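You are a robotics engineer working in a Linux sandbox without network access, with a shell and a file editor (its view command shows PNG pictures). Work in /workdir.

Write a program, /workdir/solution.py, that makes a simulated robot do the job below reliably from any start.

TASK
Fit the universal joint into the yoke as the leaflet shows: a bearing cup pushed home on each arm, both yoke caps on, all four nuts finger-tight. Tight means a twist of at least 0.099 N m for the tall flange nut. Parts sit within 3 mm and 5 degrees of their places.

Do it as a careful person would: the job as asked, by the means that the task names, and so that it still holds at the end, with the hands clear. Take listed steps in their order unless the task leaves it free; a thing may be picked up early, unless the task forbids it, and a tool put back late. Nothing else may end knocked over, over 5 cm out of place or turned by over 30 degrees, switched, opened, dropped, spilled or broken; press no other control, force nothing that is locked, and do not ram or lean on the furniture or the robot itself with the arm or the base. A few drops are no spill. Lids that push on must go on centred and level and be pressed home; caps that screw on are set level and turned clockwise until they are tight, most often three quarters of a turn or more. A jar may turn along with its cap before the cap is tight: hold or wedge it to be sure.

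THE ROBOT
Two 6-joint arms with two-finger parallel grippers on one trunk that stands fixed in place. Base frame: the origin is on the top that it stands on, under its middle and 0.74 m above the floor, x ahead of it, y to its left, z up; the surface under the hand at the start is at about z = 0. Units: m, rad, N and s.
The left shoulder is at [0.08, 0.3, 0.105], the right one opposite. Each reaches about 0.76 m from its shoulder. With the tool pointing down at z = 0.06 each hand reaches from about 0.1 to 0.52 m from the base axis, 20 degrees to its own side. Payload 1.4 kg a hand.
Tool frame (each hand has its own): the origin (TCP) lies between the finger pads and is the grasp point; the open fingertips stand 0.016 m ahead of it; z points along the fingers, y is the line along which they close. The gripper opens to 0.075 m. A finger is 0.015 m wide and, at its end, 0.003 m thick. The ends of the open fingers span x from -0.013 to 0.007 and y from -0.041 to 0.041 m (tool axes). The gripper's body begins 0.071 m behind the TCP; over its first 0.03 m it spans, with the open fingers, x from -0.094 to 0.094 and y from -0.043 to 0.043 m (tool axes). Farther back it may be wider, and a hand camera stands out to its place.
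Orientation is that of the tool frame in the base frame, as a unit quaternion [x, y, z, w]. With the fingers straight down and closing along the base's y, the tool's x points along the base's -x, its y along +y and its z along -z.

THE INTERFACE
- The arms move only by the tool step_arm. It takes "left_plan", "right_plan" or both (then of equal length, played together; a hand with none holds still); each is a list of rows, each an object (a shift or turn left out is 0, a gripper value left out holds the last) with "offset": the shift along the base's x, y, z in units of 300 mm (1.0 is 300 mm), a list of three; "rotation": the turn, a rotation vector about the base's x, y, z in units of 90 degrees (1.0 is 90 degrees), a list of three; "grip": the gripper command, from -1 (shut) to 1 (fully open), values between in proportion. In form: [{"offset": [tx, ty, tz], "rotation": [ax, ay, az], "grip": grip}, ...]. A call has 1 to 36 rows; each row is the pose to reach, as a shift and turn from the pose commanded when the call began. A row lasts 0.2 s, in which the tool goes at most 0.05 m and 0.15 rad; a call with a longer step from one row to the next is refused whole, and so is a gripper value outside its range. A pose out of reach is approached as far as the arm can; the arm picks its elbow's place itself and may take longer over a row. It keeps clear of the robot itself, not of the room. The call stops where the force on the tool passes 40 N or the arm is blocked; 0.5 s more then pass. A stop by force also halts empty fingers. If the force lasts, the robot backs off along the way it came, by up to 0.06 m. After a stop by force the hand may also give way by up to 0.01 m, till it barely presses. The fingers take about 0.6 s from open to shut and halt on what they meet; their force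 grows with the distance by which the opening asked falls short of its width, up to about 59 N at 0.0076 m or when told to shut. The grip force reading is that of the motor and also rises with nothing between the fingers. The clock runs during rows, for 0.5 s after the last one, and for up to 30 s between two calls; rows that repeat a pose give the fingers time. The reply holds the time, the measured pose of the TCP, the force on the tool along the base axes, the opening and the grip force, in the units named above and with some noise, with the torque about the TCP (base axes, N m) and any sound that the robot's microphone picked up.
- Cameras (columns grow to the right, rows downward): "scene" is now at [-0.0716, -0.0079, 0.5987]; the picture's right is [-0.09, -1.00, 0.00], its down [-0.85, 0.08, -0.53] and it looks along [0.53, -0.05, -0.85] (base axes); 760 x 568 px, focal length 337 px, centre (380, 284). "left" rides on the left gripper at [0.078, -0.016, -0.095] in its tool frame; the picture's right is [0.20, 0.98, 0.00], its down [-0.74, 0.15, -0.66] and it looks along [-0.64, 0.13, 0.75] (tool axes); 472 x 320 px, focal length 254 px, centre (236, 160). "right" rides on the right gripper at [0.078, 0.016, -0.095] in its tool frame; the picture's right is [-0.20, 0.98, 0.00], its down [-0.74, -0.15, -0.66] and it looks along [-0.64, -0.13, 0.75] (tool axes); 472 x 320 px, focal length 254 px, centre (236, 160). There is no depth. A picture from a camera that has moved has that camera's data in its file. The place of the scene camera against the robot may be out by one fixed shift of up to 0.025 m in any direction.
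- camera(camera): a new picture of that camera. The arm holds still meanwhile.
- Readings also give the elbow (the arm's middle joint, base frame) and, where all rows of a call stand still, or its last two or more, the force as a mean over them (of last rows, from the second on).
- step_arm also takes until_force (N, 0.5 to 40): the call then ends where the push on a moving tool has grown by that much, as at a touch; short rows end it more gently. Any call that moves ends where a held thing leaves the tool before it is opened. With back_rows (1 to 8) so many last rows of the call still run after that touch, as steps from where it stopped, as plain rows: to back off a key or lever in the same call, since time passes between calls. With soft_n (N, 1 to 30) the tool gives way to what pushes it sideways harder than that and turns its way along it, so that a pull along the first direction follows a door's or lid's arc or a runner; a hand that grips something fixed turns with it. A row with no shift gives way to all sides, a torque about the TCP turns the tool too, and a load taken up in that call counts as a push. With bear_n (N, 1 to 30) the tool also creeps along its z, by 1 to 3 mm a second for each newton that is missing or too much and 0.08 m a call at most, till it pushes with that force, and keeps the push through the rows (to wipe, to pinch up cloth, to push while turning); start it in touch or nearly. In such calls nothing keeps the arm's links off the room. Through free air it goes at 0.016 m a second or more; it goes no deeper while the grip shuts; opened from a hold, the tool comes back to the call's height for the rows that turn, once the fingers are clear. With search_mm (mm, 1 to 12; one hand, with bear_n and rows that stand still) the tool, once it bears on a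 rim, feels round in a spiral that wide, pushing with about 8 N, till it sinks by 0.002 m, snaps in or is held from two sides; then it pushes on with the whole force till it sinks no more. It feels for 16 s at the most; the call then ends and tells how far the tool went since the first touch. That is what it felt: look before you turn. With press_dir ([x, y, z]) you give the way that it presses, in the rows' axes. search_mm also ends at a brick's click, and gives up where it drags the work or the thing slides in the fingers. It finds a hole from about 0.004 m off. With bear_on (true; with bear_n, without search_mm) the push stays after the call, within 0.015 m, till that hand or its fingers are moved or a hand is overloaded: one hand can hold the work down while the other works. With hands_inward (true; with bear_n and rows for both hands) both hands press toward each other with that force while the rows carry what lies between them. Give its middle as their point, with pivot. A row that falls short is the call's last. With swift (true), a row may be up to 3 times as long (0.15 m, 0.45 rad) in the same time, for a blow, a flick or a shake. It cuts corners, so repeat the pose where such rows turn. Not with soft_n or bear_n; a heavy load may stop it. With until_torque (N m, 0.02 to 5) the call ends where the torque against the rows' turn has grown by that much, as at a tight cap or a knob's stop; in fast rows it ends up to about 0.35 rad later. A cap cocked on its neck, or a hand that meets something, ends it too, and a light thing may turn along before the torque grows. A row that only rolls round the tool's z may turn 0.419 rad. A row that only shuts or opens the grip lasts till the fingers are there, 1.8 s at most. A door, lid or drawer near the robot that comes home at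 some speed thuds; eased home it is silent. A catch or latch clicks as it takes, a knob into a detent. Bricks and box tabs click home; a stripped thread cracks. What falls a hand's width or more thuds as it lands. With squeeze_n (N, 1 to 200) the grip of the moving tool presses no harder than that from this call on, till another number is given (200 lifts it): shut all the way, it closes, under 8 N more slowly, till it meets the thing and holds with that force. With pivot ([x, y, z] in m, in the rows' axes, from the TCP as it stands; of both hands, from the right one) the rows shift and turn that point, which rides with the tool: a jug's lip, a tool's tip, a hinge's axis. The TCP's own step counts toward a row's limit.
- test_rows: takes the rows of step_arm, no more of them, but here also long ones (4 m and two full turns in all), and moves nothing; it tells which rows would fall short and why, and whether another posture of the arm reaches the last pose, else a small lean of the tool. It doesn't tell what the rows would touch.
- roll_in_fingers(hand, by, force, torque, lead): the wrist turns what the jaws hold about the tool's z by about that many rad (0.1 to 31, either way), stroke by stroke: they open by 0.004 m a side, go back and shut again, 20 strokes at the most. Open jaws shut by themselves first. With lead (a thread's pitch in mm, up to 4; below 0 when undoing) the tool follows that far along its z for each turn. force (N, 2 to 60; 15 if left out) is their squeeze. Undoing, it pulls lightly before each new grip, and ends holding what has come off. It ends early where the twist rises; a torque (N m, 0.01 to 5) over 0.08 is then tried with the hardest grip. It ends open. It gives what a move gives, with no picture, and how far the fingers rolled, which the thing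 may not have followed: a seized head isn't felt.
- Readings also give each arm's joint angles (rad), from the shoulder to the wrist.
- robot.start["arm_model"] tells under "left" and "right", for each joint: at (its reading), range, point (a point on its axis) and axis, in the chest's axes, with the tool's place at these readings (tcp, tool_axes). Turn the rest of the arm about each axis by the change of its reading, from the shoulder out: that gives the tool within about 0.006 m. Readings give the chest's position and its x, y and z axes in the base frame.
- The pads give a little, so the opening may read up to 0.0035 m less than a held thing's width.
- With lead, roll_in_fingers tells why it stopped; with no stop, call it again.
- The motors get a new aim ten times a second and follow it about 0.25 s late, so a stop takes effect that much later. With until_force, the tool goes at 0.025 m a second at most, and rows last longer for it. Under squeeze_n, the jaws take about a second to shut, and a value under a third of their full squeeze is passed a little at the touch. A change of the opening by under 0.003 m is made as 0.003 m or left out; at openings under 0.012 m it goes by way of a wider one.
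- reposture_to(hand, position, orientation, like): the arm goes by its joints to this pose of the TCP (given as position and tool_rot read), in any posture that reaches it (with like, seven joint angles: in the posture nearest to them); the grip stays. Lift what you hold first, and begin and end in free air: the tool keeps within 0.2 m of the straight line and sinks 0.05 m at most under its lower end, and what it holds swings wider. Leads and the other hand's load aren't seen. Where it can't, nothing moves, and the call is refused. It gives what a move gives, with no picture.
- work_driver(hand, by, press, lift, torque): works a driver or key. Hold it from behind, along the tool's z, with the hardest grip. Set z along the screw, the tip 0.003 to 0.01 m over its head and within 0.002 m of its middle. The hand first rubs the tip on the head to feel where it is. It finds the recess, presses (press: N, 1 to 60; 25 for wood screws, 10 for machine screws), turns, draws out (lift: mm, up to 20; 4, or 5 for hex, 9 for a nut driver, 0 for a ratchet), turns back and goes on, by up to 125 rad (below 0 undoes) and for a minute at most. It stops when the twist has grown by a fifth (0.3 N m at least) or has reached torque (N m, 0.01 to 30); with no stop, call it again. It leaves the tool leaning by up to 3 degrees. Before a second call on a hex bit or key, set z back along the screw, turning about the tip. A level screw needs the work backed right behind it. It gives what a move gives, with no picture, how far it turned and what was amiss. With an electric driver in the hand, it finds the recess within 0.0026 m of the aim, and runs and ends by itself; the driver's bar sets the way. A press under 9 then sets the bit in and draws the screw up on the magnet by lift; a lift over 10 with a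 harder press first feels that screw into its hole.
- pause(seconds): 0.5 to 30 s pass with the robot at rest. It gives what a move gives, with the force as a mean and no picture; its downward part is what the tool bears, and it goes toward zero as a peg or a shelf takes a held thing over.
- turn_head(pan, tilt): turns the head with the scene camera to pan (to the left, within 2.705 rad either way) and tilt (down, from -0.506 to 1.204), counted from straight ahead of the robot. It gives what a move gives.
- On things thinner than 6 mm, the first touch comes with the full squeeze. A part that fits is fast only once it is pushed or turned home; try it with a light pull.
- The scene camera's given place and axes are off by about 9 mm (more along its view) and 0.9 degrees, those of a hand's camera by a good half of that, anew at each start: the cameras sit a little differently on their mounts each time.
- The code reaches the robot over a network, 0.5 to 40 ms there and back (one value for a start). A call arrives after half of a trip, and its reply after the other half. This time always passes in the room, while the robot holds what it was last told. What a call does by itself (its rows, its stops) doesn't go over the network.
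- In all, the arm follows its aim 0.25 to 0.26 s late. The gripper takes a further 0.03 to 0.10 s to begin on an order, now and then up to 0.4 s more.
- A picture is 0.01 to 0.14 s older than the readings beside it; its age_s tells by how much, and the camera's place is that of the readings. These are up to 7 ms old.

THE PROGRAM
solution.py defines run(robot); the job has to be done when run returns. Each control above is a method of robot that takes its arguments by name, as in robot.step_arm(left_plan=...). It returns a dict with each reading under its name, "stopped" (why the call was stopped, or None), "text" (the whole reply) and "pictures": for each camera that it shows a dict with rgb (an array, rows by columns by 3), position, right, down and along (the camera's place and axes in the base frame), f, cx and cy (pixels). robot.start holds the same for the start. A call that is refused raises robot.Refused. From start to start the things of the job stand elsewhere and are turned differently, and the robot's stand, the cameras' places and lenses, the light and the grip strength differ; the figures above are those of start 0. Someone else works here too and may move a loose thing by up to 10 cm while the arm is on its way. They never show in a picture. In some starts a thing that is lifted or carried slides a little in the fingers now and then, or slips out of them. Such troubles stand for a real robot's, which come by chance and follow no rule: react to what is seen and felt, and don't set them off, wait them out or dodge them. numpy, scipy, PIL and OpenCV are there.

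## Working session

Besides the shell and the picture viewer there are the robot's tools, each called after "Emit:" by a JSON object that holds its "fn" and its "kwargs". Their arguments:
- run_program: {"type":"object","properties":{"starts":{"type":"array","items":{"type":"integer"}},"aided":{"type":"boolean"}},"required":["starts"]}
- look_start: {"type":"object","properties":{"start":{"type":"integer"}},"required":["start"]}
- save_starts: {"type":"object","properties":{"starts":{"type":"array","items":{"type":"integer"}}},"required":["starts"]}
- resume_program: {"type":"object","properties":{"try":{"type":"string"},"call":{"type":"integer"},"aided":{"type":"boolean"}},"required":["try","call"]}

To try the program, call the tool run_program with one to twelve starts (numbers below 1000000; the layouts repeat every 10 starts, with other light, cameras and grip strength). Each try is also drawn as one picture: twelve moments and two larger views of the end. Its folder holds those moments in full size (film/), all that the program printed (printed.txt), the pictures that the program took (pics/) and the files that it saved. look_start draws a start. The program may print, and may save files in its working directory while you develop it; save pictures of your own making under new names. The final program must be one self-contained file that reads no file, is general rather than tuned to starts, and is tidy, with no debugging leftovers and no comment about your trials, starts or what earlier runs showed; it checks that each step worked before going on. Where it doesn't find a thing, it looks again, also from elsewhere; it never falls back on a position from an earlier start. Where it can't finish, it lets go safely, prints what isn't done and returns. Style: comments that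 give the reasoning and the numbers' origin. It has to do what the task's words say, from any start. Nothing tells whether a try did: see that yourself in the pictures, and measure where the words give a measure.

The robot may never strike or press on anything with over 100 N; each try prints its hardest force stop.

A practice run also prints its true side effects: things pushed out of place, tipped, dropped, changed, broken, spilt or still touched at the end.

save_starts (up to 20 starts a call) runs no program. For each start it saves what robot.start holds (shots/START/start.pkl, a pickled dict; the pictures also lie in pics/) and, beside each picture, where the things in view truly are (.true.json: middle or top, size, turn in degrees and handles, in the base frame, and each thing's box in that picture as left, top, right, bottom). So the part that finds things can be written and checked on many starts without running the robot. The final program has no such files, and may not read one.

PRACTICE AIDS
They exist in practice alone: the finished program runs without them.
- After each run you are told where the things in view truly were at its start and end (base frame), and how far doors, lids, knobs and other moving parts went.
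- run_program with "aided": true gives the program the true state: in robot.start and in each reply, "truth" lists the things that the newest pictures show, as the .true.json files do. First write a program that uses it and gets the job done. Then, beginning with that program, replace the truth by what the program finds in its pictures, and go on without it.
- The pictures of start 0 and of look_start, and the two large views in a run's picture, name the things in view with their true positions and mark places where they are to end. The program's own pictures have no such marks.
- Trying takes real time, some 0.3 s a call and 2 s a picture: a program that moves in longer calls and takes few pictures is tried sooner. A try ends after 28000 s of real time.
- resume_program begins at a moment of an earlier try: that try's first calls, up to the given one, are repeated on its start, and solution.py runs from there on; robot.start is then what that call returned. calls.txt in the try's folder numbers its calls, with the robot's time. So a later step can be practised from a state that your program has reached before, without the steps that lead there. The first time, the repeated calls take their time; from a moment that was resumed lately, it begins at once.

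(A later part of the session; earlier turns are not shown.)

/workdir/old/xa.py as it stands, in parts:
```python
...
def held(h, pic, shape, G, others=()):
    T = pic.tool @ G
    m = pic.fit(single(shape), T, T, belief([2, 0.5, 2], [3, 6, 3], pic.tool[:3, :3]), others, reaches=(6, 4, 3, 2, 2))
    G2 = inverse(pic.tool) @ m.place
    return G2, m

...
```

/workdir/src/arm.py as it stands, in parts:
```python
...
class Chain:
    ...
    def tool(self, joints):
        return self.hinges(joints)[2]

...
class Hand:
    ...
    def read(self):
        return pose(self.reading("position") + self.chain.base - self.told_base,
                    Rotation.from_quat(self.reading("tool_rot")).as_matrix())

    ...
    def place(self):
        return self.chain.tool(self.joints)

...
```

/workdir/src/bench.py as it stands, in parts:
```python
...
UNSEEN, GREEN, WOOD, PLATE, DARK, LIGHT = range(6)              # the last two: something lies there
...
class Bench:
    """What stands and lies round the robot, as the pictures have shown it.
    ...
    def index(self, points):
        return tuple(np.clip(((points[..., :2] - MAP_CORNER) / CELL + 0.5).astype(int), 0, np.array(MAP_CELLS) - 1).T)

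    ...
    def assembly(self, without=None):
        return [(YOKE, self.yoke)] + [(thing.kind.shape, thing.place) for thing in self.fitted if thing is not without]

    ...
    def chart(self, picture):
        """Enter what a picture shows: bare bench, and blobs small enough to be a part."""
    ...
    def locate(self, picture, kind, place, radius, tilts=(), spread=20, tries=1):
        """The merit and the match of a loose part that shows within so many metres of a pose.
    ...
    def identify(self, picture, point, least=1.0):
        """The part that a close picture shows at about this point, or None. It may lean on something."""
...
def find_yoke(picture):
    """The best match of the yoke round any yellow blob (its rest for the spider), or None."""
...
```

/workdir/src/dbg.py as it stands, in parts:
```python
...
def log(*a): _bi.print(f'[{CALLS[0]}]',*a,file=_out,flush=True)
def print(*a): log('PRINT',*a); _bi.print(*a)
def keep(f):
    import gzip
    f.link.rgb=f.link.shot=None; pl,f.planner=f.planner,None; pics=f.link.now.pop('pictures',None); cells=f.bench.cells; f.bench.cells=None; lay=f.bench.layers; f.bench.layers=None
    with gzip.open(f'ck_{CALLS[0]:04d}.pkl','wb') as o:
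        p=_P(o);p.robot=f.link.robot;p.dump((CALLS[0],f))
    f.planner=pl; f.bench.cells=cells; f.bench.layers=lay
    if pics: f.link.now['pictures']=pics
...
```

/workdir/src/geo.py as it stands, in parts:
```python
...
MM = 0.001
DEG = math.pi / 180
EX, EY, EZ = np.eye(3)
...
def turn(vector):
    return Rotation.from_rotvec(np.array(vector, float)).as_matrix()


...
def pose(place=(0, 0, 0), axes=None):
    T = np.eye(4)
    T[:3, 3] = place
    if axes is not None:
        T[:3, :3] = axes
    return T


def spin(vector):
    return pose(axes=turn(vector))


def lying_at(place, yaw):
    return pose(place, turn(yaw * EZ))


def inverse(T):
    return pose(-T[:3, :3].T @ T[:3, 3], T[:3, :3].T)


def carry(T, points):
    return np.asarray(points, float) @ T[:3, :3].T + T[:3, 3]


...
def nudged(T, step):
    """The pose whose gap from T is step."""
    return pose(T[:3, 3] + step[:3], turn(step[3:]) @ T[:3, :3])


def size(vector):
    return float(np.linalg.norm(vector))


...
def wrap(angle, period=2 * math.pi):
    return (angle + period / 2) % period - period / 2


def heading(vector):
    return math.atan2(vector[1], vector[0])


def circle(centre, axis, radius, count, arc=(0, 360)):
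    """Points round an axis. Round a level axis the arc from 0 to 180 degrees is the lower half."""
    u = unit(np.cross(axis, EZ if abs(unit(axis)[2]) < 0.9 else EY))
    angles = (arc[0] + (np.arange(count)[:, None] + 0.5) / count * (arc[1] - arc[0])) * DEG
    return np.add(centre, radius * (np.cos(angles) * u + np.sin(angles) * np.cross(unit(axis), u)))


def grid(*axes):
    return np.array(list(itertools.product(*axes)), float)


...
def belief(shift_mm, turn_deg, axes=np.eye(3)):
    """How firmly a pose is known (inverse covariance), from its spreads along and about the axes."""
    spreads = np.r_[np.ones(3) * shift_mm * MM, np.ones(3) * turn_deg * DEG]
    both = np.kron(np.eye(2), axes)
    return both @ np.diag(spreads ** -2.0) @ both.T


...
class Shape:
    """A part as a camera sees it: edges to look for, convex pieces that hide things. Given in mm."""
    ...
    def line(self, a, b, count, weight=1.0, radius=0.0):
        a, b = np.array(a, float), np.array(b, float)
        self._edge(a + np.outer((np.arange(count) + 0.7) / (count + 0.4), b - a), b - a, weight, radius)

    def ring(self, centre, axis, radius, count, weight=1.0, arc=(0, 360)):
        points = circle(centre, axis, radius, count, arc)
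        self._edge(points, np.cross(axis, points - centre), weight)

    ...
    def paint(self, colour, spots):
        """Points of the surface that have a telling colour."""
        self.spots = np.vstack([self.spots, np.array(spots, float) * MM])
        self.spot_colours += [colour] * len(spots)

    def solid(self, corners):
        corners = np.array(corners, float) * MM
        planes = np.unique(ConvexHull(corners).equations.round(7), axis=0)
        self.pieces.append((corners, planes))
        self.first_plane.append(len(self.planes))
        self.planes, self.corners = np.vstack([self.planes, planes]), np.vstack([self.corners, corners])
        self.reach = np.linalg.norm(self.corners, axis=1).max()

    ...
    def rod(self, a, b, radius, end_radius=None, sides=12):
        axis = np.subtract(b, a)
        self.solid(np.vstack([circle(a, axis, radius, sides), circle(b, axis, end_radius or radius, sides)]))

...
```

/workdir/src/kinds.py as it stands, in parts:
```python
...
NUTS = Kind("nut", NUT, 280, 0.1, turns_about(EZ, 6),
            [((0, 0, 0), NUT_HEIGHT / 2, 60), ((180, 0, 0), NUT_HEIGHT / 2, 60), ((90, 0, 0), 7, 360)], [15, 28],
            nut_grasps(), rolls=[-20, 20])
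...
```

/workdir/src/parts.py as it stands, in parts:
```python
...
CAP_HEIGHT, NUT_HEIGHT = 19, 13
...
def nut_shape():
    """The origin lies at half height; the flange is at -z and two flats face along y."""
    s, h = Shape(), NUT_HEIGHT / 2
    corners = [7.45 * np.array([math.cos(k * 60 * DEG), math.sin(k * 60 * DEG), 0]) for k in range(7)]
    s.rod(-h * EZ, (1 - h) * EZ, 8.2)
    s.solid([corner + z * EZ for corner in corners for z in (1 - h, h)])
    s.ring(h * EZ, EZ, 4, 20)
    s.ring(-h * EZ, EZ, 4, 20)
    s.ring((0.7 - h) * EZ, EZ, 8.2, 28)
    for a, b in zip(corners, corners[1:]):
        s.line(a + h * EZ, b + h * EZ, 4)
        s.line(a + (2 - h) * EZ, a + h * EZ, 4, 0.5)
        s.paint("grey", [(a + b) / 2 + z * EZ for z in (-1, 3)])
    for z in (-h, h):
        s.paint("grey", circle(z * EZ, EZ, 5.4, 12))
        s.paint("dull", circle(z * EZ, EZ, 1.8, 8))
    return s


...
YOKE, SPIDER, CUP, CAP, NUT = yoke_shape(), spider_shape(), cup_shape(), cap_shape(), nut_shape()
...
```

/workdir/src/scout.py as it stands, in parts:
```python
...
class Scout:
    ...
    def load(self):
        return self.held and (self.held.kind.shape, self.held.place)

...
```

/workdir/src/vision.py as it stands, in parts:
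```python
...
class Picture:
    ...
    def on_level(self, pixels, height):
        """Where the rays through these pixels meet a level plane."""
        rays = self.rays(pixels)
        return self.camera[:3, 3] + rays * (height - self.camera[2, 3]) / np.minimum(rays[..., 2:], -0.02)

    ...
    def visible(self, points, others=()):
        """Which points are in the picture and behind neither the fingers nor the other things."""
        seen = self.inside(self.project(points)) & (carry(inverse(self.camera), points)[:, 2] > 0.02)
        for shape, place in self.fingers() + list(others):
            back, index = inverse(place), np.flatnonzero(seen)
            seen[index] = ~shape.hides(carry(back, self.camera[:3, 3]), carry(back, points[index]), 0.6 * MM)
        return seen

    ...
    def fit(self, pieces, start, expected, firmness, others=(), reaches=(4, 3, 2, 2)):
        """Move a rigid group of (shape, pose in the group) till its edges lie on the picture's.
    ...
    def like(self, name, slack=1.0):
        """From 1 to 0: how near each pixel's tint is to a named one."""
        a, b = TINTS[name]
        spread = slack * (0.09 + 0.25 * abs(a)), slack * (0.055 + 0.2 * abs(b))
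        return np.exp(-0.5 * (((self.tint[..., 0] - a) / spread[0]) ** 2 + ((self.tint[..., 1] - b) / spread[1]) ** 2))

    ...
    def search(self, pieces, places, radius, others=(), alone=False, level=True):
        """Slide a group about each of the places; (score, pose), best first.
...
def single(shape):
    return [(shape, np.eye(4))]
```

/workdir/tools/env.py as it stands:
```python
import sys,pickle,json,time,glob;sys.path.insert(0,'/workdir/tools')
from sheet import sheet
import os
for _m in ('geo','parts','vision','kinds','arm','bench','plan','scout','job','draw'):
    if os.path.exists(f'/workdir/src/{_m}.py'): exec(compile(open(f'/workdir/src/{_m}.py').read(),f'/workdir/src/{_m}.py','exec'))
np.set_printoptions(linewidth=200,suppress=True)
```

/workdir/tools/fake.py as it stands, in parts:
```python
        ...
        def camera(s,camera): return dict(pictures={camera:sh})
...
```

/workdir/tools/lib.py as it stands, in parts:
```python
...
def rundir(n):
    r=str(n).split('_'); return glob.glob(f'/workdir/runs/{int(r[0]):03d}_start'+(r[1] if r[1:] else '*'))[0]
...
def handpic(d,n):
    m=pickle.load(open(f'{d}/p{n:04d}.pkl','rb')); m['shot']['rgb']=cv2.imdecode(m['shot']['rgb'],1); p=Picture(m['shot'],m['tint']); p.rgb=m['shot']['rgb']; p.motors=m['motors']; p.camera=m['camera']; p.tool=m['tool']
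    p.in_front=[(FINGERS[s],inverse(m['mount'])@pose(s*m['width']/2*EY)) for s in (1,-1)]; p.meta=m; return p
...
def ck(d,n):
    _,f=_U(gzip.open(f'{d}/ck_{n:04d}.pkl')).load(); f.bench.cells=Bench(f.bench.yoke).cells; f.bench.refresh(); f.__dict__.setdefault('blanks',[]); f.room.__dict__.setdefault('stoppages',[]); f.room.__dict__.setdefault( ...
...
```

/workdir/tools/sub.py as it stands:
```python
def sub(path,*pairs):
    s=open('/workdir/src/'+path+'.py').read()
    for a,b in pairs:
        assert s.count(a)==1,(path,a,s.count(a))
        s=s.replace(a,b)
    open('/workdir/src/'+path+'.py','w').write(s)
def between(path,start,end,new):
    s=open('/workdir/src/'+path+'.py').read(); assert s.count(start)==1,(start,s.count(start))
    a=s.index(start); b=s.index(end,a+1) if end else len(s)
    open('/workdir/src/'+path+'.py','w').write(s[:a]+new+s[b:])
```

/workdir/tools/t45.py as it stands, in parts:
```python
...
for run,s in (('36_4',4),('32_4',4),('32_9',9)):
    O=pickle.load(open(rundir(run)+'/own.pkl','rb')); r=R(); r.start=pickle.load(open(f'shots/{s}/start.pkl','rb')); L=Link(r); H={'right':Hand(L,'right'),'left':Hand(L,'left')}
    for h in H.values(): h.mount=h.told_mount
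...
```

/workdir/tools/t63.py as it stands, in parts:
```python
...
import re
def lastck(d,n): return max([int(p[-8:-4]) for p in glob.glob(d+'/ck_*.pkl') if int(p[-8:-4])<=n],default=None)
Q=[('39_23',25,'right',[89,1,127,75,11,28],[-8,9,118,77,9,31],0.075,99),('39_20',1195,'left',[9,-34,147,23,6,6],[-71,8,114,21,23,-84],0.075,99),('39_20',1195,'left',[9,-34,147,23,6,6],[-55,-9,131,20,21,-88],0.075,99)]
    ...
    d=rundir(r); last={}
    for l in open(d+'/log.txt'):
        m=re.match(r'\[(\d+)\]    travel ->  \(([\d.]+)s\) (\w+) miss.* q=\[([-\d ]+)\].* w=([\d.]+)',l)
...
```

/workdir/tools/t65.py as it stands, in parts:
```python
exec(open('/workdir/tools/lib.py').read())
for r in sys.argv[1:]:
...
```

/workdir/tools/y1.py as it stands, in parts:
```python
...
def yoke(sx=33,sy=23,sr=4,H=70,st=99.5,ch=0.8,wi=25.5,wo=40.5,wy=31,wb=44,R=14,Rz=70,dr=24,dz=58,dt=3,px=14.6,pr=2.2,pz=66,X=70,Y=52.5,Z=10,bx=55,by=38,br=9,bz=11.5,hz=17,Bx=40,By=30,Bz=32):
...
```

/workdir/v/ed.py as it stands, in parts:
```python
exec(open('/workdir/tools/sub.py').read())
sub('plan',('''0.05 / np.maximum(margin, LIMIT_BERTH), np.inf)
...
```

View /workdir/v/a.png

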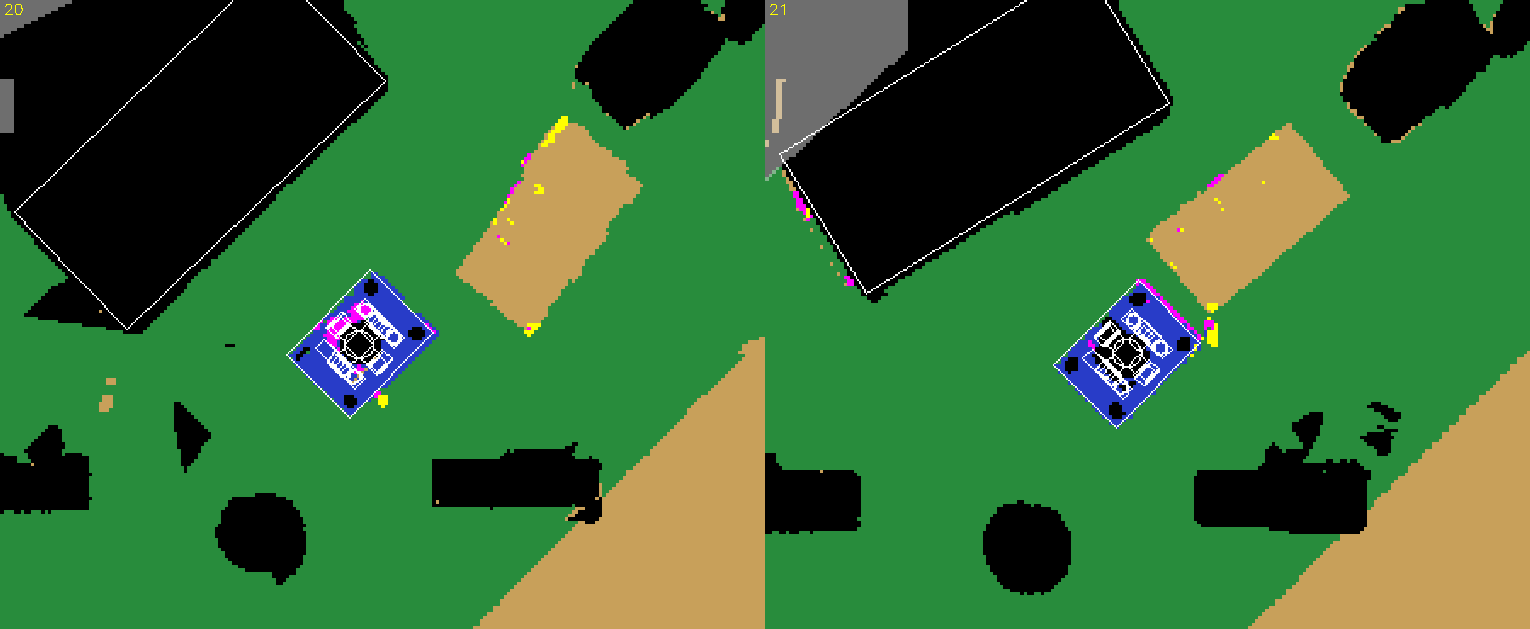

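```bash
cd /workdir; cat > tools/t66.py <<'E'
exec(open('/workdir/tools/lib.py').read())
import re
LAY=np.array([(0.225,-0.12),(0.274,-0.095),(0.227,-0.193),(0.275,-0.045),(0.225,-0.195),(0.275,-0.145)])
def shift(f): y=f.bench.yoke[:2,3]; return np.r_[y-min(LAY,key=lambda p:size(p-y)),0]
def lastck(d,n): return max([int(p[-8:-4]) for p in glob.glob(d+'/ck_*.pkl') if int(p[-8:-4])<=n],default=None)
cap=[None]; _cc=cv2.connectedComponentsWithStats
def cc(m): cap[0]=_cc(m); return cap[0]
cv2.connectedComponentsWithStats=cc
rows=[]
def blobs(tag,f,p,truth,sh):
    b=f.bench; b.loose=[]; b.chart(p); count,bl,boxes,mid=cap[0]
    pts=p.on_level(mid,0.008); dep=carry(inverse(p.camera),pts)[:,2]; grey=p.like('grey')>0.5
    T=[t for t in truth if t['name'].endswith(('nut','cup','cap','spider')) and t['centre'][2]<0.04]
    for k in range(1,count):
        if size((pts[k]-b.yoke[:3,3])[:2])>0.45 or not b.top[b.index(pts[k])] or b.labels[b.index(pts[k])]<DARK: continue
        px=(dep[k]/p.f/MM)**2; t=min(T,key=lambda t:size((t['centre']+sh-pts[k])[:2]),default=None)
        name=t['name'][-3:]+('L' if t['name'].endswith('nut') and t['tilt']>45 else '') if t and size((t['centre']+sh-pts[k])[:2])<(0.022 if t['name'].endswith(('nut','cup')) else 0.04) else '-'
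        rows.append((tag,name,boxes[k,4]*px,(grey&(bl==k)).sum()*px,(grey&(bl==k)&(p.light>0.4)).sum()*px,pts[k]))
for r in ('39_20','39_21','39_23','39_25','35_10','35_12','35_13','35_16','33_14','33_19'):
    d=rundir(r); cache={}
    for l in open(d+'/log.txt'):
        m=re.match(r'\[(\d+)\] > take_in',l)
        if m:
            n=int(m[1]); c=lastck(d,n)
            if c not in cache: cache={c:ck(d,c)}
            f=cache[c]; p=handpic(d,n); blobs(f'{r}:{n}',f,p,p.meta['truth'] or [],shift(f))
for s in range(40):
    st=pickle.load(open(f'shots/{s}/start.pkl','rb')); p=Picture(st['pictures']['scene']); seen=find_yoke(p)
    if seen is None: continue
    class F: pass
    f=F(); yoke=lying_at(seen[:3,3]*[1,1,0],heading(seen[:3,0])); p.camera=yoke@inverse(seen)@p.camera; f.bench=Bench(yoke)
    blobs(f'H{s}',f,p,json.load(open(f'shots/{s}/pics/000_scene.true.json'))['things'],shift(f))
pickle.dump(rows,open('v/blobs.pkl','wb'))
for head in (False,True):
    for name in ('-','nut','nutL','cup','cap','der'):
        R=np.array([r[2:5] for r in rows if r[1]==name and r[0].startswith('H')==head and r[2]>50])
        if len(R): print('head' if head else 'hand',name,len(R),'area',np.percentile(R[:,0],[5,25,50,75,95]).round(),'grey',np.percentile(R[:,1],[2,5,10,25,50,75,90,95]).round())
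E
time python3 tools/t66.py
```

```text
hand - 583 area [ 57.  79. 108. 153. 512.] grey [ 0.  0.  0.  0.  0.  0. 13. 63.]
hand nut 159 area [ 72. 118. 157. 239. 324.] grey [ 17.  27.  41.  70.  91. 131. 161. 183.]
hand nutL 50 area [ 86. 205. 251. 275. 363.] grey [ 51.  64.  87. 104. 134. 161. 189. 202.]
hand cup 92 area [ 65. 136. 222. 476. 865.] grey [  0.   0.   0.   2.  78. 191. 357. 446.]
hand cap 50 area [ 325.  959. 1255. 1378. 1638.] grey [  30.   91.  291.  629.  886.  985. 1031. 1050.]
hand der 10 area [2383. 2508. 2732. 2904. 3031.] grey [1881. 1905. 1945. 2019. 2126. 2177. 2282. 2312.]
head - 134 area [ 59.  81. 118. 186. 400.] grey [  0.   0.   0.   0.   3.  39. 144. 255.]
head nut 132 area [ 88. 157. 217. 242. 264.] grey [ 33.  37.  46.  75. 103. 136. 156. 164.]
head nutL 6 area [103. 134. 165. 196. 249.] grey [ 10.  19.  35.  75. 105. 117. 120. 120.]
head cup 130 area [ 57. 101. 171. 270. 324.] grey [  0.   0.   0.   1.  71. 112. 137. 144.]
head cap 76 area [1032. 1137. 1235. 1338. 1447.] grey [505. 578. 619. 652. 696. 754. 786. 805.]
head der 36 area [2123. 2201. 2287. 2383. 2601.] grey [1611. 1644. 1684. 1743. 1783. 1885. 1937. 2000.]
real	1m29.734s
user	1m25.714s
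sys	0m2.151s
```

```bash
cd /workdir; cat > tools/t67.py <<'E'
# data set of close pictures of loose nuts
exec(open('/workdir/tools/lib.py').read())
import re
LAY=np.array([(0.225,-0.12),(0.274,-0.095),(0.227,-0.193),(0.275,-0.045),(0.225,-0.195),(0.275,-0.145)])
def shift(f): y=f.bench.yoke[:2,3]; return np.r_[y-min(LAY,key=lambda p:size(p-y)),0]
def lastck(d,n): return max([int(p[-8:-4]) for p in glob.glob(d+'/ck_*.pkl') if int(p[-8:-4])<=n],default=None)
out=[]
for r in ('39_20','39_21','39_23','39_25','35_10','35_12','35_13','35_16','33_14','33_19'):
    d=rundir(r); cache={}
    for l in open(d+'/log.txt'):
        m=re.match(r'\[(\d+)\]    identify  \[([-\d. ]+)\]',l)
        if m:
            n=int(m[1]); c=lastck(d,n); pt=np.array(m[2].split(),float)*MM
            if c not in cache: cache={c:ck(d,c)}
            f=cache[c]; p=handpic(d,n); sh=shift(f); near=False
            for t in p.meta['truth'] or []:
                P=t['centre']+sh
                if t['name'].endswith(('nut','cup','cap','spider')) and size((P-pt)[:2])<0.045 and P[2]<0.04: near=True
                if t['name'].endswith('nut') and P[2]<0.03 and size(P-p.camera[:3,3])<0.29 and p.visible(P+grid((-0.008,0.008),(-0.008,0.008),[0.0]),f.bench.assembly()).all():
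                    out.append((r,n,c,'L' if t['tilt']>45 else 'S',P,t['yaw'],t['tilt']))
            if not near: out.append((r,n,c,'N',pt,0,0))
pickle.dump(out,open('v/nutset.pkl','wb'))
from collections import Counter
print(Counter(o[3] for o in out)); print(Counter((o[0],o[5],o[6]) for o in out if o[3]=='L'))
E
time python3 tools/t67.py
```

```text
Counter({'N': 206, 'S': 198, 'L': 25})
Counter({('39_21', 118.0, 94): 14, ('39_21', 76.0, 96): 11})
real	0m12.263s
user	0m11.673s
sys	0m0.451s
```

```bash
cd /workdir; python3 - <<'E'
s=open('tools/t67.py').read()
s=s.replace("p.visible(P+grid((-0.008,0.008),(-0.008,0.008),[0.0]),f.bench.assembly()).all()","p.visible(P+grid((-0.005,0.005),(-0.005,0.005),[0.006]),f.bench.assembly()).all()")
open('tools/t67.py','w').write(s)
E
python3 tools/t67.py; cat > tools/t68.py <<'E'
exec(open('/workdir/tools/lib.py').read())
S=pickle.load(open('v/nutset.pkl','rb')); rng=np.random.default_rng(0)
pick={k:[o for o in S if o[3]==k] for k in 'LSN'}; pick['S']=pick['S'][::7]; pick['N']=pick['N'][::int(sys.argv[2]) if sys.argv[2:] else 5]
KINDS=(NUTS,); cache={}
for k in sys.argv[1]:
    res=[]
    for r,n,c,_,P,yaw,tilt in pick[k]:
        if (r,c) not in cache: cache={(r,c):ck(rundir(r),c)}
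        f=cache[r,c]; p=handpic(rundir(r),n); got=[]
        loc=f.bench.locate
        def l2(*a,**kw):
            x=loc(*a,**kw)
            if x[1]: got.append(x)
            return x
        f.bench.locate=l2; a=(P*[1,1,0]+0.008*EZ+rng.normal(size=3)*[0.003,0.003,0])
        th=f.bench.identify(p,a,-9) if 'kinds' not in Bench.identify.__code__.co_varnames else f.bench.identify(p,a,KINDS,-9); f.bench.locate=loc
        if th is None: res.append((0,'none')); continue
        merit=max(g[0] for g in got if size((g[1].place-th.place)[:2,3])<0.004); z=th.place[:3,2]
        off=size((th.place[:3,3]-P)[:2])*1e3
        if k=='L': res.append((merit,f'{r}:{n} {merit:.2f} off{off:.0f} z{z[2]:.1f} dy{wrap(heading(z)-yaw*DEG)/DEG:.0f}'))
        elif k=='S': res.append((merit,'' if z[2]>0.9 and off<8 else f'{r}:{n} {merit:.2f} off{off:.0f} z{z[2]:.1f}'))
        else: res.append((merit,f'{r}:{n} {merit:.2f}' if merit>0.7 else ''))
    print(k,len(res),np.percentile([x[0] for x in res],[0,10,25,50,75,90,100]).round(2)); print('; '.join(x[1] for x in res if x[1]))
E
time python3 tools/t68.py LSN
```

```text
Counter({'S': 208, 'N': 206, 'L': 53})
Counter({('35_10', 134.0, 90): 20, ('39_21', 118.0, 94): 14, ('39_21', 76.0, 96): 11, ('39_20', 134.0, 90): 7, ('39_21', 37.0, 93): 1})
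L 53 [0.64 0.79 0.97 1.08 1.21 1.26 1.3 ]
39_20:409 1.07 off1 z0.0 dy94; 39_20:412 1.00 off3 z0.0 dy175; 39_20:533 1.06 off2 z0.0 dy89; 39_20:696 1.04 off2 z0.0 dy89; 39_20:1172 1.26 off2 z0.1 dy92; 39_20:1198 1.04 off3 z0.0 dy89; 39_20:1241 1.22 off4 z0.0 dy92; 39_21:149 1.25 off3 z0.1 dy-91; 39_21:706 0.88 off20 z0.0 dy154; 39_21:712 1.24 off5 z0.0 dy-89; 39_21:849 1.21 off2 z-0.1 dy-88; 39_21:851 0.98 off2 z0.0 dy-85; 39_21:867 0.64 off6 z0.0 dy176; 39_21:869 0.95 off1 z0.0 dy95; 39_21:871 1.13 off3 z0.0 dy-88; 39_21:873 0.91 off4 z0.0 dy-91; 39_21:877 0.99 off4 z0.0 dy-87; 39_21:895 1.10 off3 z0.0 dy-89; 39_21:898 1.08 off3 z0.0 dy-85; 39_21:919 1.14 off4 z0.0 dy94; 39_21:944 1.06 off4 z0.0 dy-87; 39_21:949 1.26 off2 z0.0 dy-88; 39_21:954 0.67 off11 z-1.0 dy154; 39_21:960 0.87 off8 z0.0 dy-2; 39_21:962 1.14 off3 z0.0 dy-86; 39_21:1009 1.16 off2 z0.0 dy-87; 39_21:1013 0.97 off3 z0.0 dy-84; 39_21:1025 1.28 off2 z0.0 dy-89; 39_21:1030 0.79 off7 z0.0 dy-96; 39_21:1038 0.81 off10 z0.0 dy-2; 39_21:1040 0.77 off2 z0.0 dy-84; 39_21:1049 1.30 off2 z-0.1 dy-87; 39_21:1054 0.86 off10 z0.0 dy-100; 35_10:76 1.16 off9 z0.0 dy94; 35_10:158 1.29 off7 z0.0 dy88; 35_10:211 1.04 off4 z0.0 dy92; 35_10:269 1.20 off4 z0.0 dy90; 35_10:380 1.26 off3 z0.0 dy89; 35_10:592 1.03 off5 z0.0 dy-0; 35_10:719 1.15 off4 z0.0 dy-88; 35_10:728 0.79 off6 z0.0 dy99; 35_10:882 1.28 off5 z0.0 dy89; 35_10:888 0.96 off3 z0.0 dy88; 35_10:891 0.79 off5 z0.0 dy94; 35_10:904 1.28 off3 z0.0 dy90; 35_10:912 1.18 off4 z0.0 dy90; 35_10:925 1.13 off4 z0.0 dy89; 35_10:927 1.16 off4 z0.0 dy91; 35_10:935 1.25 off4 z0.0 dy90; 35_10:937 1.26 off3 z0.0 dy90; 35_10:939 1.15 off2 z0.0 dy-91; 35_10:955 1.07 off8 z0.0 dy92; 35_10:1010 0.99 off2 z0.0 dy-94
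S 30 [0.92 1.19 1.37 1.45 1.51 1.58 1.6 ]
39_23:66 0.92 off19 z0.0; 39_23:124 1.11 off10 z1.0; 39_25:167 1.58 off9 z1.0Traceback (most recent call last):
  File "/workdir/tools/t68.py", line 18, in <module>
    merit=max(g[0] for g in got if size((g[1].place-th.place)[:2,3])<0.004); z=th.place[:3,2]
ValueError: max() iterable argument is empty

real	2m10.242s
user	2m9.611s
sys	0m0.291s
```

```bash
cd /workdir; cat > tools/t69.py <<'E'
exec(open('/workdir/tools/lib.py').read())
S=[o for o in pickle.load(open('v/nutset.pkl','rb')) if o[3]=='L']; cache={}; data=[]
for r,n,c,_,P,yaw,tilt in S:
    if (r,c) not in cache: cache[r,c]=ck(rundir(r),c).bench
    data.append((r,n,cache[r,c],handpic(rundir(r),n),P,(yaw+(-90 if r=='39_21' else 90))*DEG))
def shape(foot=None,wf=1,wv=0.5,rings=((0.7,8.2,1),),top=0,bore=1,hexfrom=2,flange=1):
    s, h = Shape(), NUT_HEIGHT / 2
    corners = [7.45 * np.array([math.cos(k * 60 * DEG), math.sin(k * 60 * DEG), 0]) for k in range(7)]
    s.rod(-h * EZ, (flange - h) * EZ, 8.2); s.solid([corner + z * EZ for corner in corners for z in (1 - h, h)])
    s.ring(h * EZ, EZ, 4, 20,bore); s.ring(-h * EZ, EZ, 4, 20,bore)
    for z,r,w in rings: s.ring((z - h) * EZ, EZ, r, 28,w)
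    for a, b in zip(corners, corners[1:]):
        s.line(a + (h-top) * EZ, b + (h-top) * EZ, 4); s.line(a + (hexfrom - h) * EZ, a + h * EZ, 4, wv)
        if foot: s.line(a + (foot-h) * EZ, b + (foot-h) * EZ, 4,wf)
        s.paint("grey", [(a + b) / 2 + z * EZ for z in (-1, 3)])
    for z in (-h, h):
        s.paint("grey", circle(z * EZ, EZ, 5.4, 12)); s.paint("dull", circle(z * EZ, EZ, 1.8, 8))
    return s
for v in sys.argv[1:]:
    NUTS.shape=eval(f'shape({v})'); M=[]
    for r,n,b,p,P,hd in data:
        row=[]
        for dy in (0,180,90,270):
            starts=[lying_at(P*[1,1,0],hd+(dy+90)*DEG)@pose(7.3*MM*EZ,turn(93*DEG*EX))@spin(roll*DEG*EZ) for roll in (0,20,-20)]
            st=p.search(single(NUTS.shape),starts,int(0.01*p.f/size(P-p.camera[:3,3])),b.assembly(),alone=True)
            row.append(max([b.locate(p,NUTS,s,0.003)[0] for _,s in st[:2]],default=0))
        M.append(row)
    M=np.array(M); fl=M[:,0]-M[:,1]; cr=M[:,0]-M[:,2:].max(1)
    print(v,'merit',np.percentile(M[:,0],[10,25,50]).round(2),'flip',(fl<0).sum(),np.percentile(fl,[10,25,50]).round(2),'cross',(cr<0).sum(),np.percentile(cr,[10,25,50]).round(2),flush=True)
E
(python3 tools/t69.py "" "foot=2" "foot=2.5" "foot=2,wv=1" > v/o1.txt &  python3 tools/t69.py "foot=1.5,wv=1" "foot=2,wv=1,top=0.4" "foot=2,wv=1,top=0.4,bore=0.5" "wv=1,top=0.4" > v/o2.txt; wait); cat v/o1.txt v/o2.txt
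```

```text
 merit [0.74 0.9  1.08] flip 6 [-0.    0.05  0.14] cross 5 [0.03 0.1  0.29]
foot=2 merit [0.79 0.88 1.03] flip 5 [0.04 0.1  0.17] cross 1 [0.09 0.18 0.29]
foot=2.5 merit [0.75 0.89 0.99] flip 3 [0.06 0.1  0.18] cross 2 [0.09 0.19 0.3 ]
foot=2,wv=1 merit [0.79 0.95 1.07] flip 5 [0.02 0.1  0.16] cross 2 [0.09 0.21 0.32]
foot=1.5,wv=1 merit [0.83 0.94 1.08] flip 3 [0.01 0.08 0.16] cross 3 [0.05 0.23 0.29]
foot=2,wv=1,top=0.4 merit [0.75 0.92 1.05] flip 3 [0.01 0.07 0.16] cross 3 [0.1  0.2  0.33]
foot=2,wv=1,top=0.4,bore=0.5 merit [0.74 0.93 1.08] flip 3 [0.01 0.05 0.16] cross 3 [0.07 0.24 0.35]
wv=1,top=0.4 merit [0.78 0.95 1.12] flip 4 [0.03 0.07 0.14] cross 3 [0.07 0.22 0.29]
```

```bash
cd /workdir; python3 - <<'E'
exec(open('/workdir/tools/sub.py').read())
sub('parts',("""        s.line(a + h * EZ, b + h * EZ, 4)
        s.line(a + (2 - h) * EZ, a + h * EZ, 4, 0.5)
""","""        s.line(a + h * EZ, b + h * EZ, 4)
        s.line(a + (2.2 - h) * EZ, b + (2.2 - h) * EZ, 4, 0.7)
        s.line(a + (2.2 - h) * EZ, a + h * EZ, 4, 0.8)
"""))
sub('kinds',("((90, 0, 0), 7, 360)], [15, 28]","((93, 0, 0), 7.3, 360)], [15, 28]"))
E
cat > tools/t70.py <<'E'
exec(open('/workdir/tools/lib.py').read())
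import re
def lastck(d,n): return max([int(p[-8:-4]) for p in glob.glob(d+'/ck_*.pkl') if int(p[-8:-4])<=n],default=None)
for r in ('39_20','39_21','39_23','39_25','35_10','35_12','35_16'):
    d=rundir(r); cache={}; line={}
    for l in open(d+'/log.txt'):
        m=re.match(r'\[(\d+)\]    watch',l)
        if m:
            n=int(m[1]); c=lastck(d,n)
            if c not in cache: cache={c:ck(d,c)}
            f=cache[c]
            if not f.held or f.held.kind is not NUTS: continue
            p=handpic(d,n); ax=p.tool[:3,:3]; fi=belief([1.5,0.3,1.5],[0.7,1.5,0.7],ax); o=f.bench.assembly(); T=p.tool@f.held.place
            a=p.fit(single(NUT),T,T,fi,o); T=a.place; T2=nudged(T,np.r_[0,0,0,math.pi*ax[:,1]]); b=p.fit(single(NUT),T2,T2,fi,o)
            line.setdefault(c,[]).append(f'{a.share:.2f}/{b.share:.2f}')
    for c,v in line.items(): print(r,c,' '.join(v))
E
python3 tools/t70.py
```

```text
39_20 778 0.88/0.64 0.94/0.66 0.91/0.64 0.92/0.62 0.96/0.63 0.92/0.63 0.91/0.66
39_20 910 0.97/0.65 0.92/0.62 0.89/0.62 0.92/0.66 0.93/0.62 0.88/0.60 0.95/0.52
39_20 1040 0.85/0.65 0.81/0.70 0.92/0.61 0.96/0.68 0.92/0.63 0.84/0.66 0.95/0.65
39_21 455 0.91/0.54 0.93/0.58 0.94/0.55 0.92/0.55 0.85/0.60 0.91/0.52
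39_21 582 0.88/0.73 0.87/0.68 0.82/0.60 0.87/0.60 0.88/0.65 0.90/0.65 0.85/0.62
39_21 723 0.87/0.64 0.94/0.48 0.91/0.51 0.93/0.51 0.93/0.57 0.89/0.56 0.89/0.52 0.82/0.45
39_21 904 0.69/0.28 0.58/0.31
39_21 1060 0.85/0.56 0.89/0.64 0.84/0.68 0.89/0.69 0.87/0.66 0.91/0.55 0.89/0.69
39_23 498 0.96/0.54 0.96/0.65 0.91/0.69 0.91/0.60 0.92/0.60 0.93/0.62 0.84/0.60 0.82/0.56
39_23 623 0.96/0.61 0.99/0.55 0.94/0.65 0.96/0.56 0.88/0.55 0.89/0.61 0.93/0.62 0.91/0.60 0.91/0.59 0.95/0.63 0.92/0.72 0.94/0.56 0.89/0.64 0.90/0.69 0.90/0.63 0.93/0.62 0.95/0.59 0.89/0.62 0.89/0.59 0.89/0.58
39_23 765 0.92/0.62 0.91/0.52 0.95/0.63 0.90/0.58 0.96/0.60 0.90/0.57 0.84/0.54 0.91/0.66
39_23 883 0.95/0.69 0.87/0.68 0.85/0.75 0.90/0.72 0.88/0.74 0.94/0.62
39_25 502 0.90/0.58 0.97/0.55 1.00/0.61 0.94/0.56 0.93/0.61 0.95/0.57 0.97/0.57 0.94/0.58 0.95/0.58 0.96/0.53 0.97/0.58 0.95/0.55 0.95/0.53 0.92/0.53 0.95/0.62 0.93/0.60 0.96/0.58 0.99/0.56 0.99/0.58 0.99/0.58 1.00/0.58 0.93/0.59
39_25 655 0.96/0.61 0.98/0.52 0.93/0.57 0.93/0.51 0.92/0.58 0.95/0.56 0.94/0.51 0.95/0.54
39_25 780 0.89/0.63 0.97/0.49 0.95/0.57 0.89/0.54 0.89/0.54 0.91/0.62 0.92/0.52 0.91/0.59 0.94/0.56 0.94/0.57 0.94/0.55 0.90/0.57 0.89/0.60 0.90/0.55 0.94/0.49
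39_25 920 0.89/0.54 0.76/0.64 0.76/0.54 0.78/0.50 0.80/0.57 0.83/0.54 0.80/0.61 0.91/0.56
35_10 453 0.90/0.84 0.84/0.90 0.90/0.96 0.89/0.91 0.90/0.85 0.86/0.90 0.88/0.87 0.92/0.88 0.88/0.83 0.91/0.89 0.93/0.88 0.86/0.78
35_10 604 0.90/0.59 0.96/0.53 0.99/0.56 0.97/0.56 0.91/0.63 0.98/0.57
35_10 752 0.93/0.69 0.93/0.65 0.93/0.64 0.94/0.64 0.95/0.69 0.95/0.68 0.95/0.69 0.93/0.72 0.58/0.54
35_12 478 0.96/0.60 0.92/0.58 0.96/0.60 0.90/0.64 0.95/0.60 0.99/0.60 0.95/0.57 0.92/0.70
35_12 614 0.95/0.66 0.94/0.65 0.94/0.59 0.90/0.63 0.86/0.65 0.93/0.65 0.96/0.61
35_12 759 0.57/0.76 0.97/0.68 0.89/0.65 0.58/0.55 0.55/0.66 0.89/0.63 0.89/0.64 0.49/0.66 0.57/0.67 0.58/0.61 0.91/0.66 0.56/0.59 0.53/0.58 0.52/0.62 0.74/0.65 0.54/0.62 0.53/0.62
35_12 794 0.94/0.63 0.94/0.60 0.93/0.62 0.90/0.59 0.87/0.59 0.86/0.64 0.87/0.57 0.86/0.67 0.91/0.57 0.99/0.67
35_12 1044 0.76/0.49 0.71/0.49 0.68/0.41 0.62/0.48 0.63/0.45 0.72/0.54 0.72/0.54 0.93/0.56 0.89/0.58
35_16 414 0.91/0.52 0.97/0.62 0.94/0.58 0.88/0.53 0.95/0.57 0.98/0.62 0.95/0.58
35_16 537 0.95/0.60 0.96/0.57 0.90/0.53 0.89/0.55 0.90/0.56 0.95/0.58 0.92/0.61
35_16 662 0.86/0.47 0.97/0.56 0.92/0.61 0.91/0.52 0.87/0.59 0.81/0.54
35_16 825 0.96/0.63 0.94/0.56 0.95/0.55 0.92/0.52 0.93/0.57 0.95/0.58 0.98/0.59
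```

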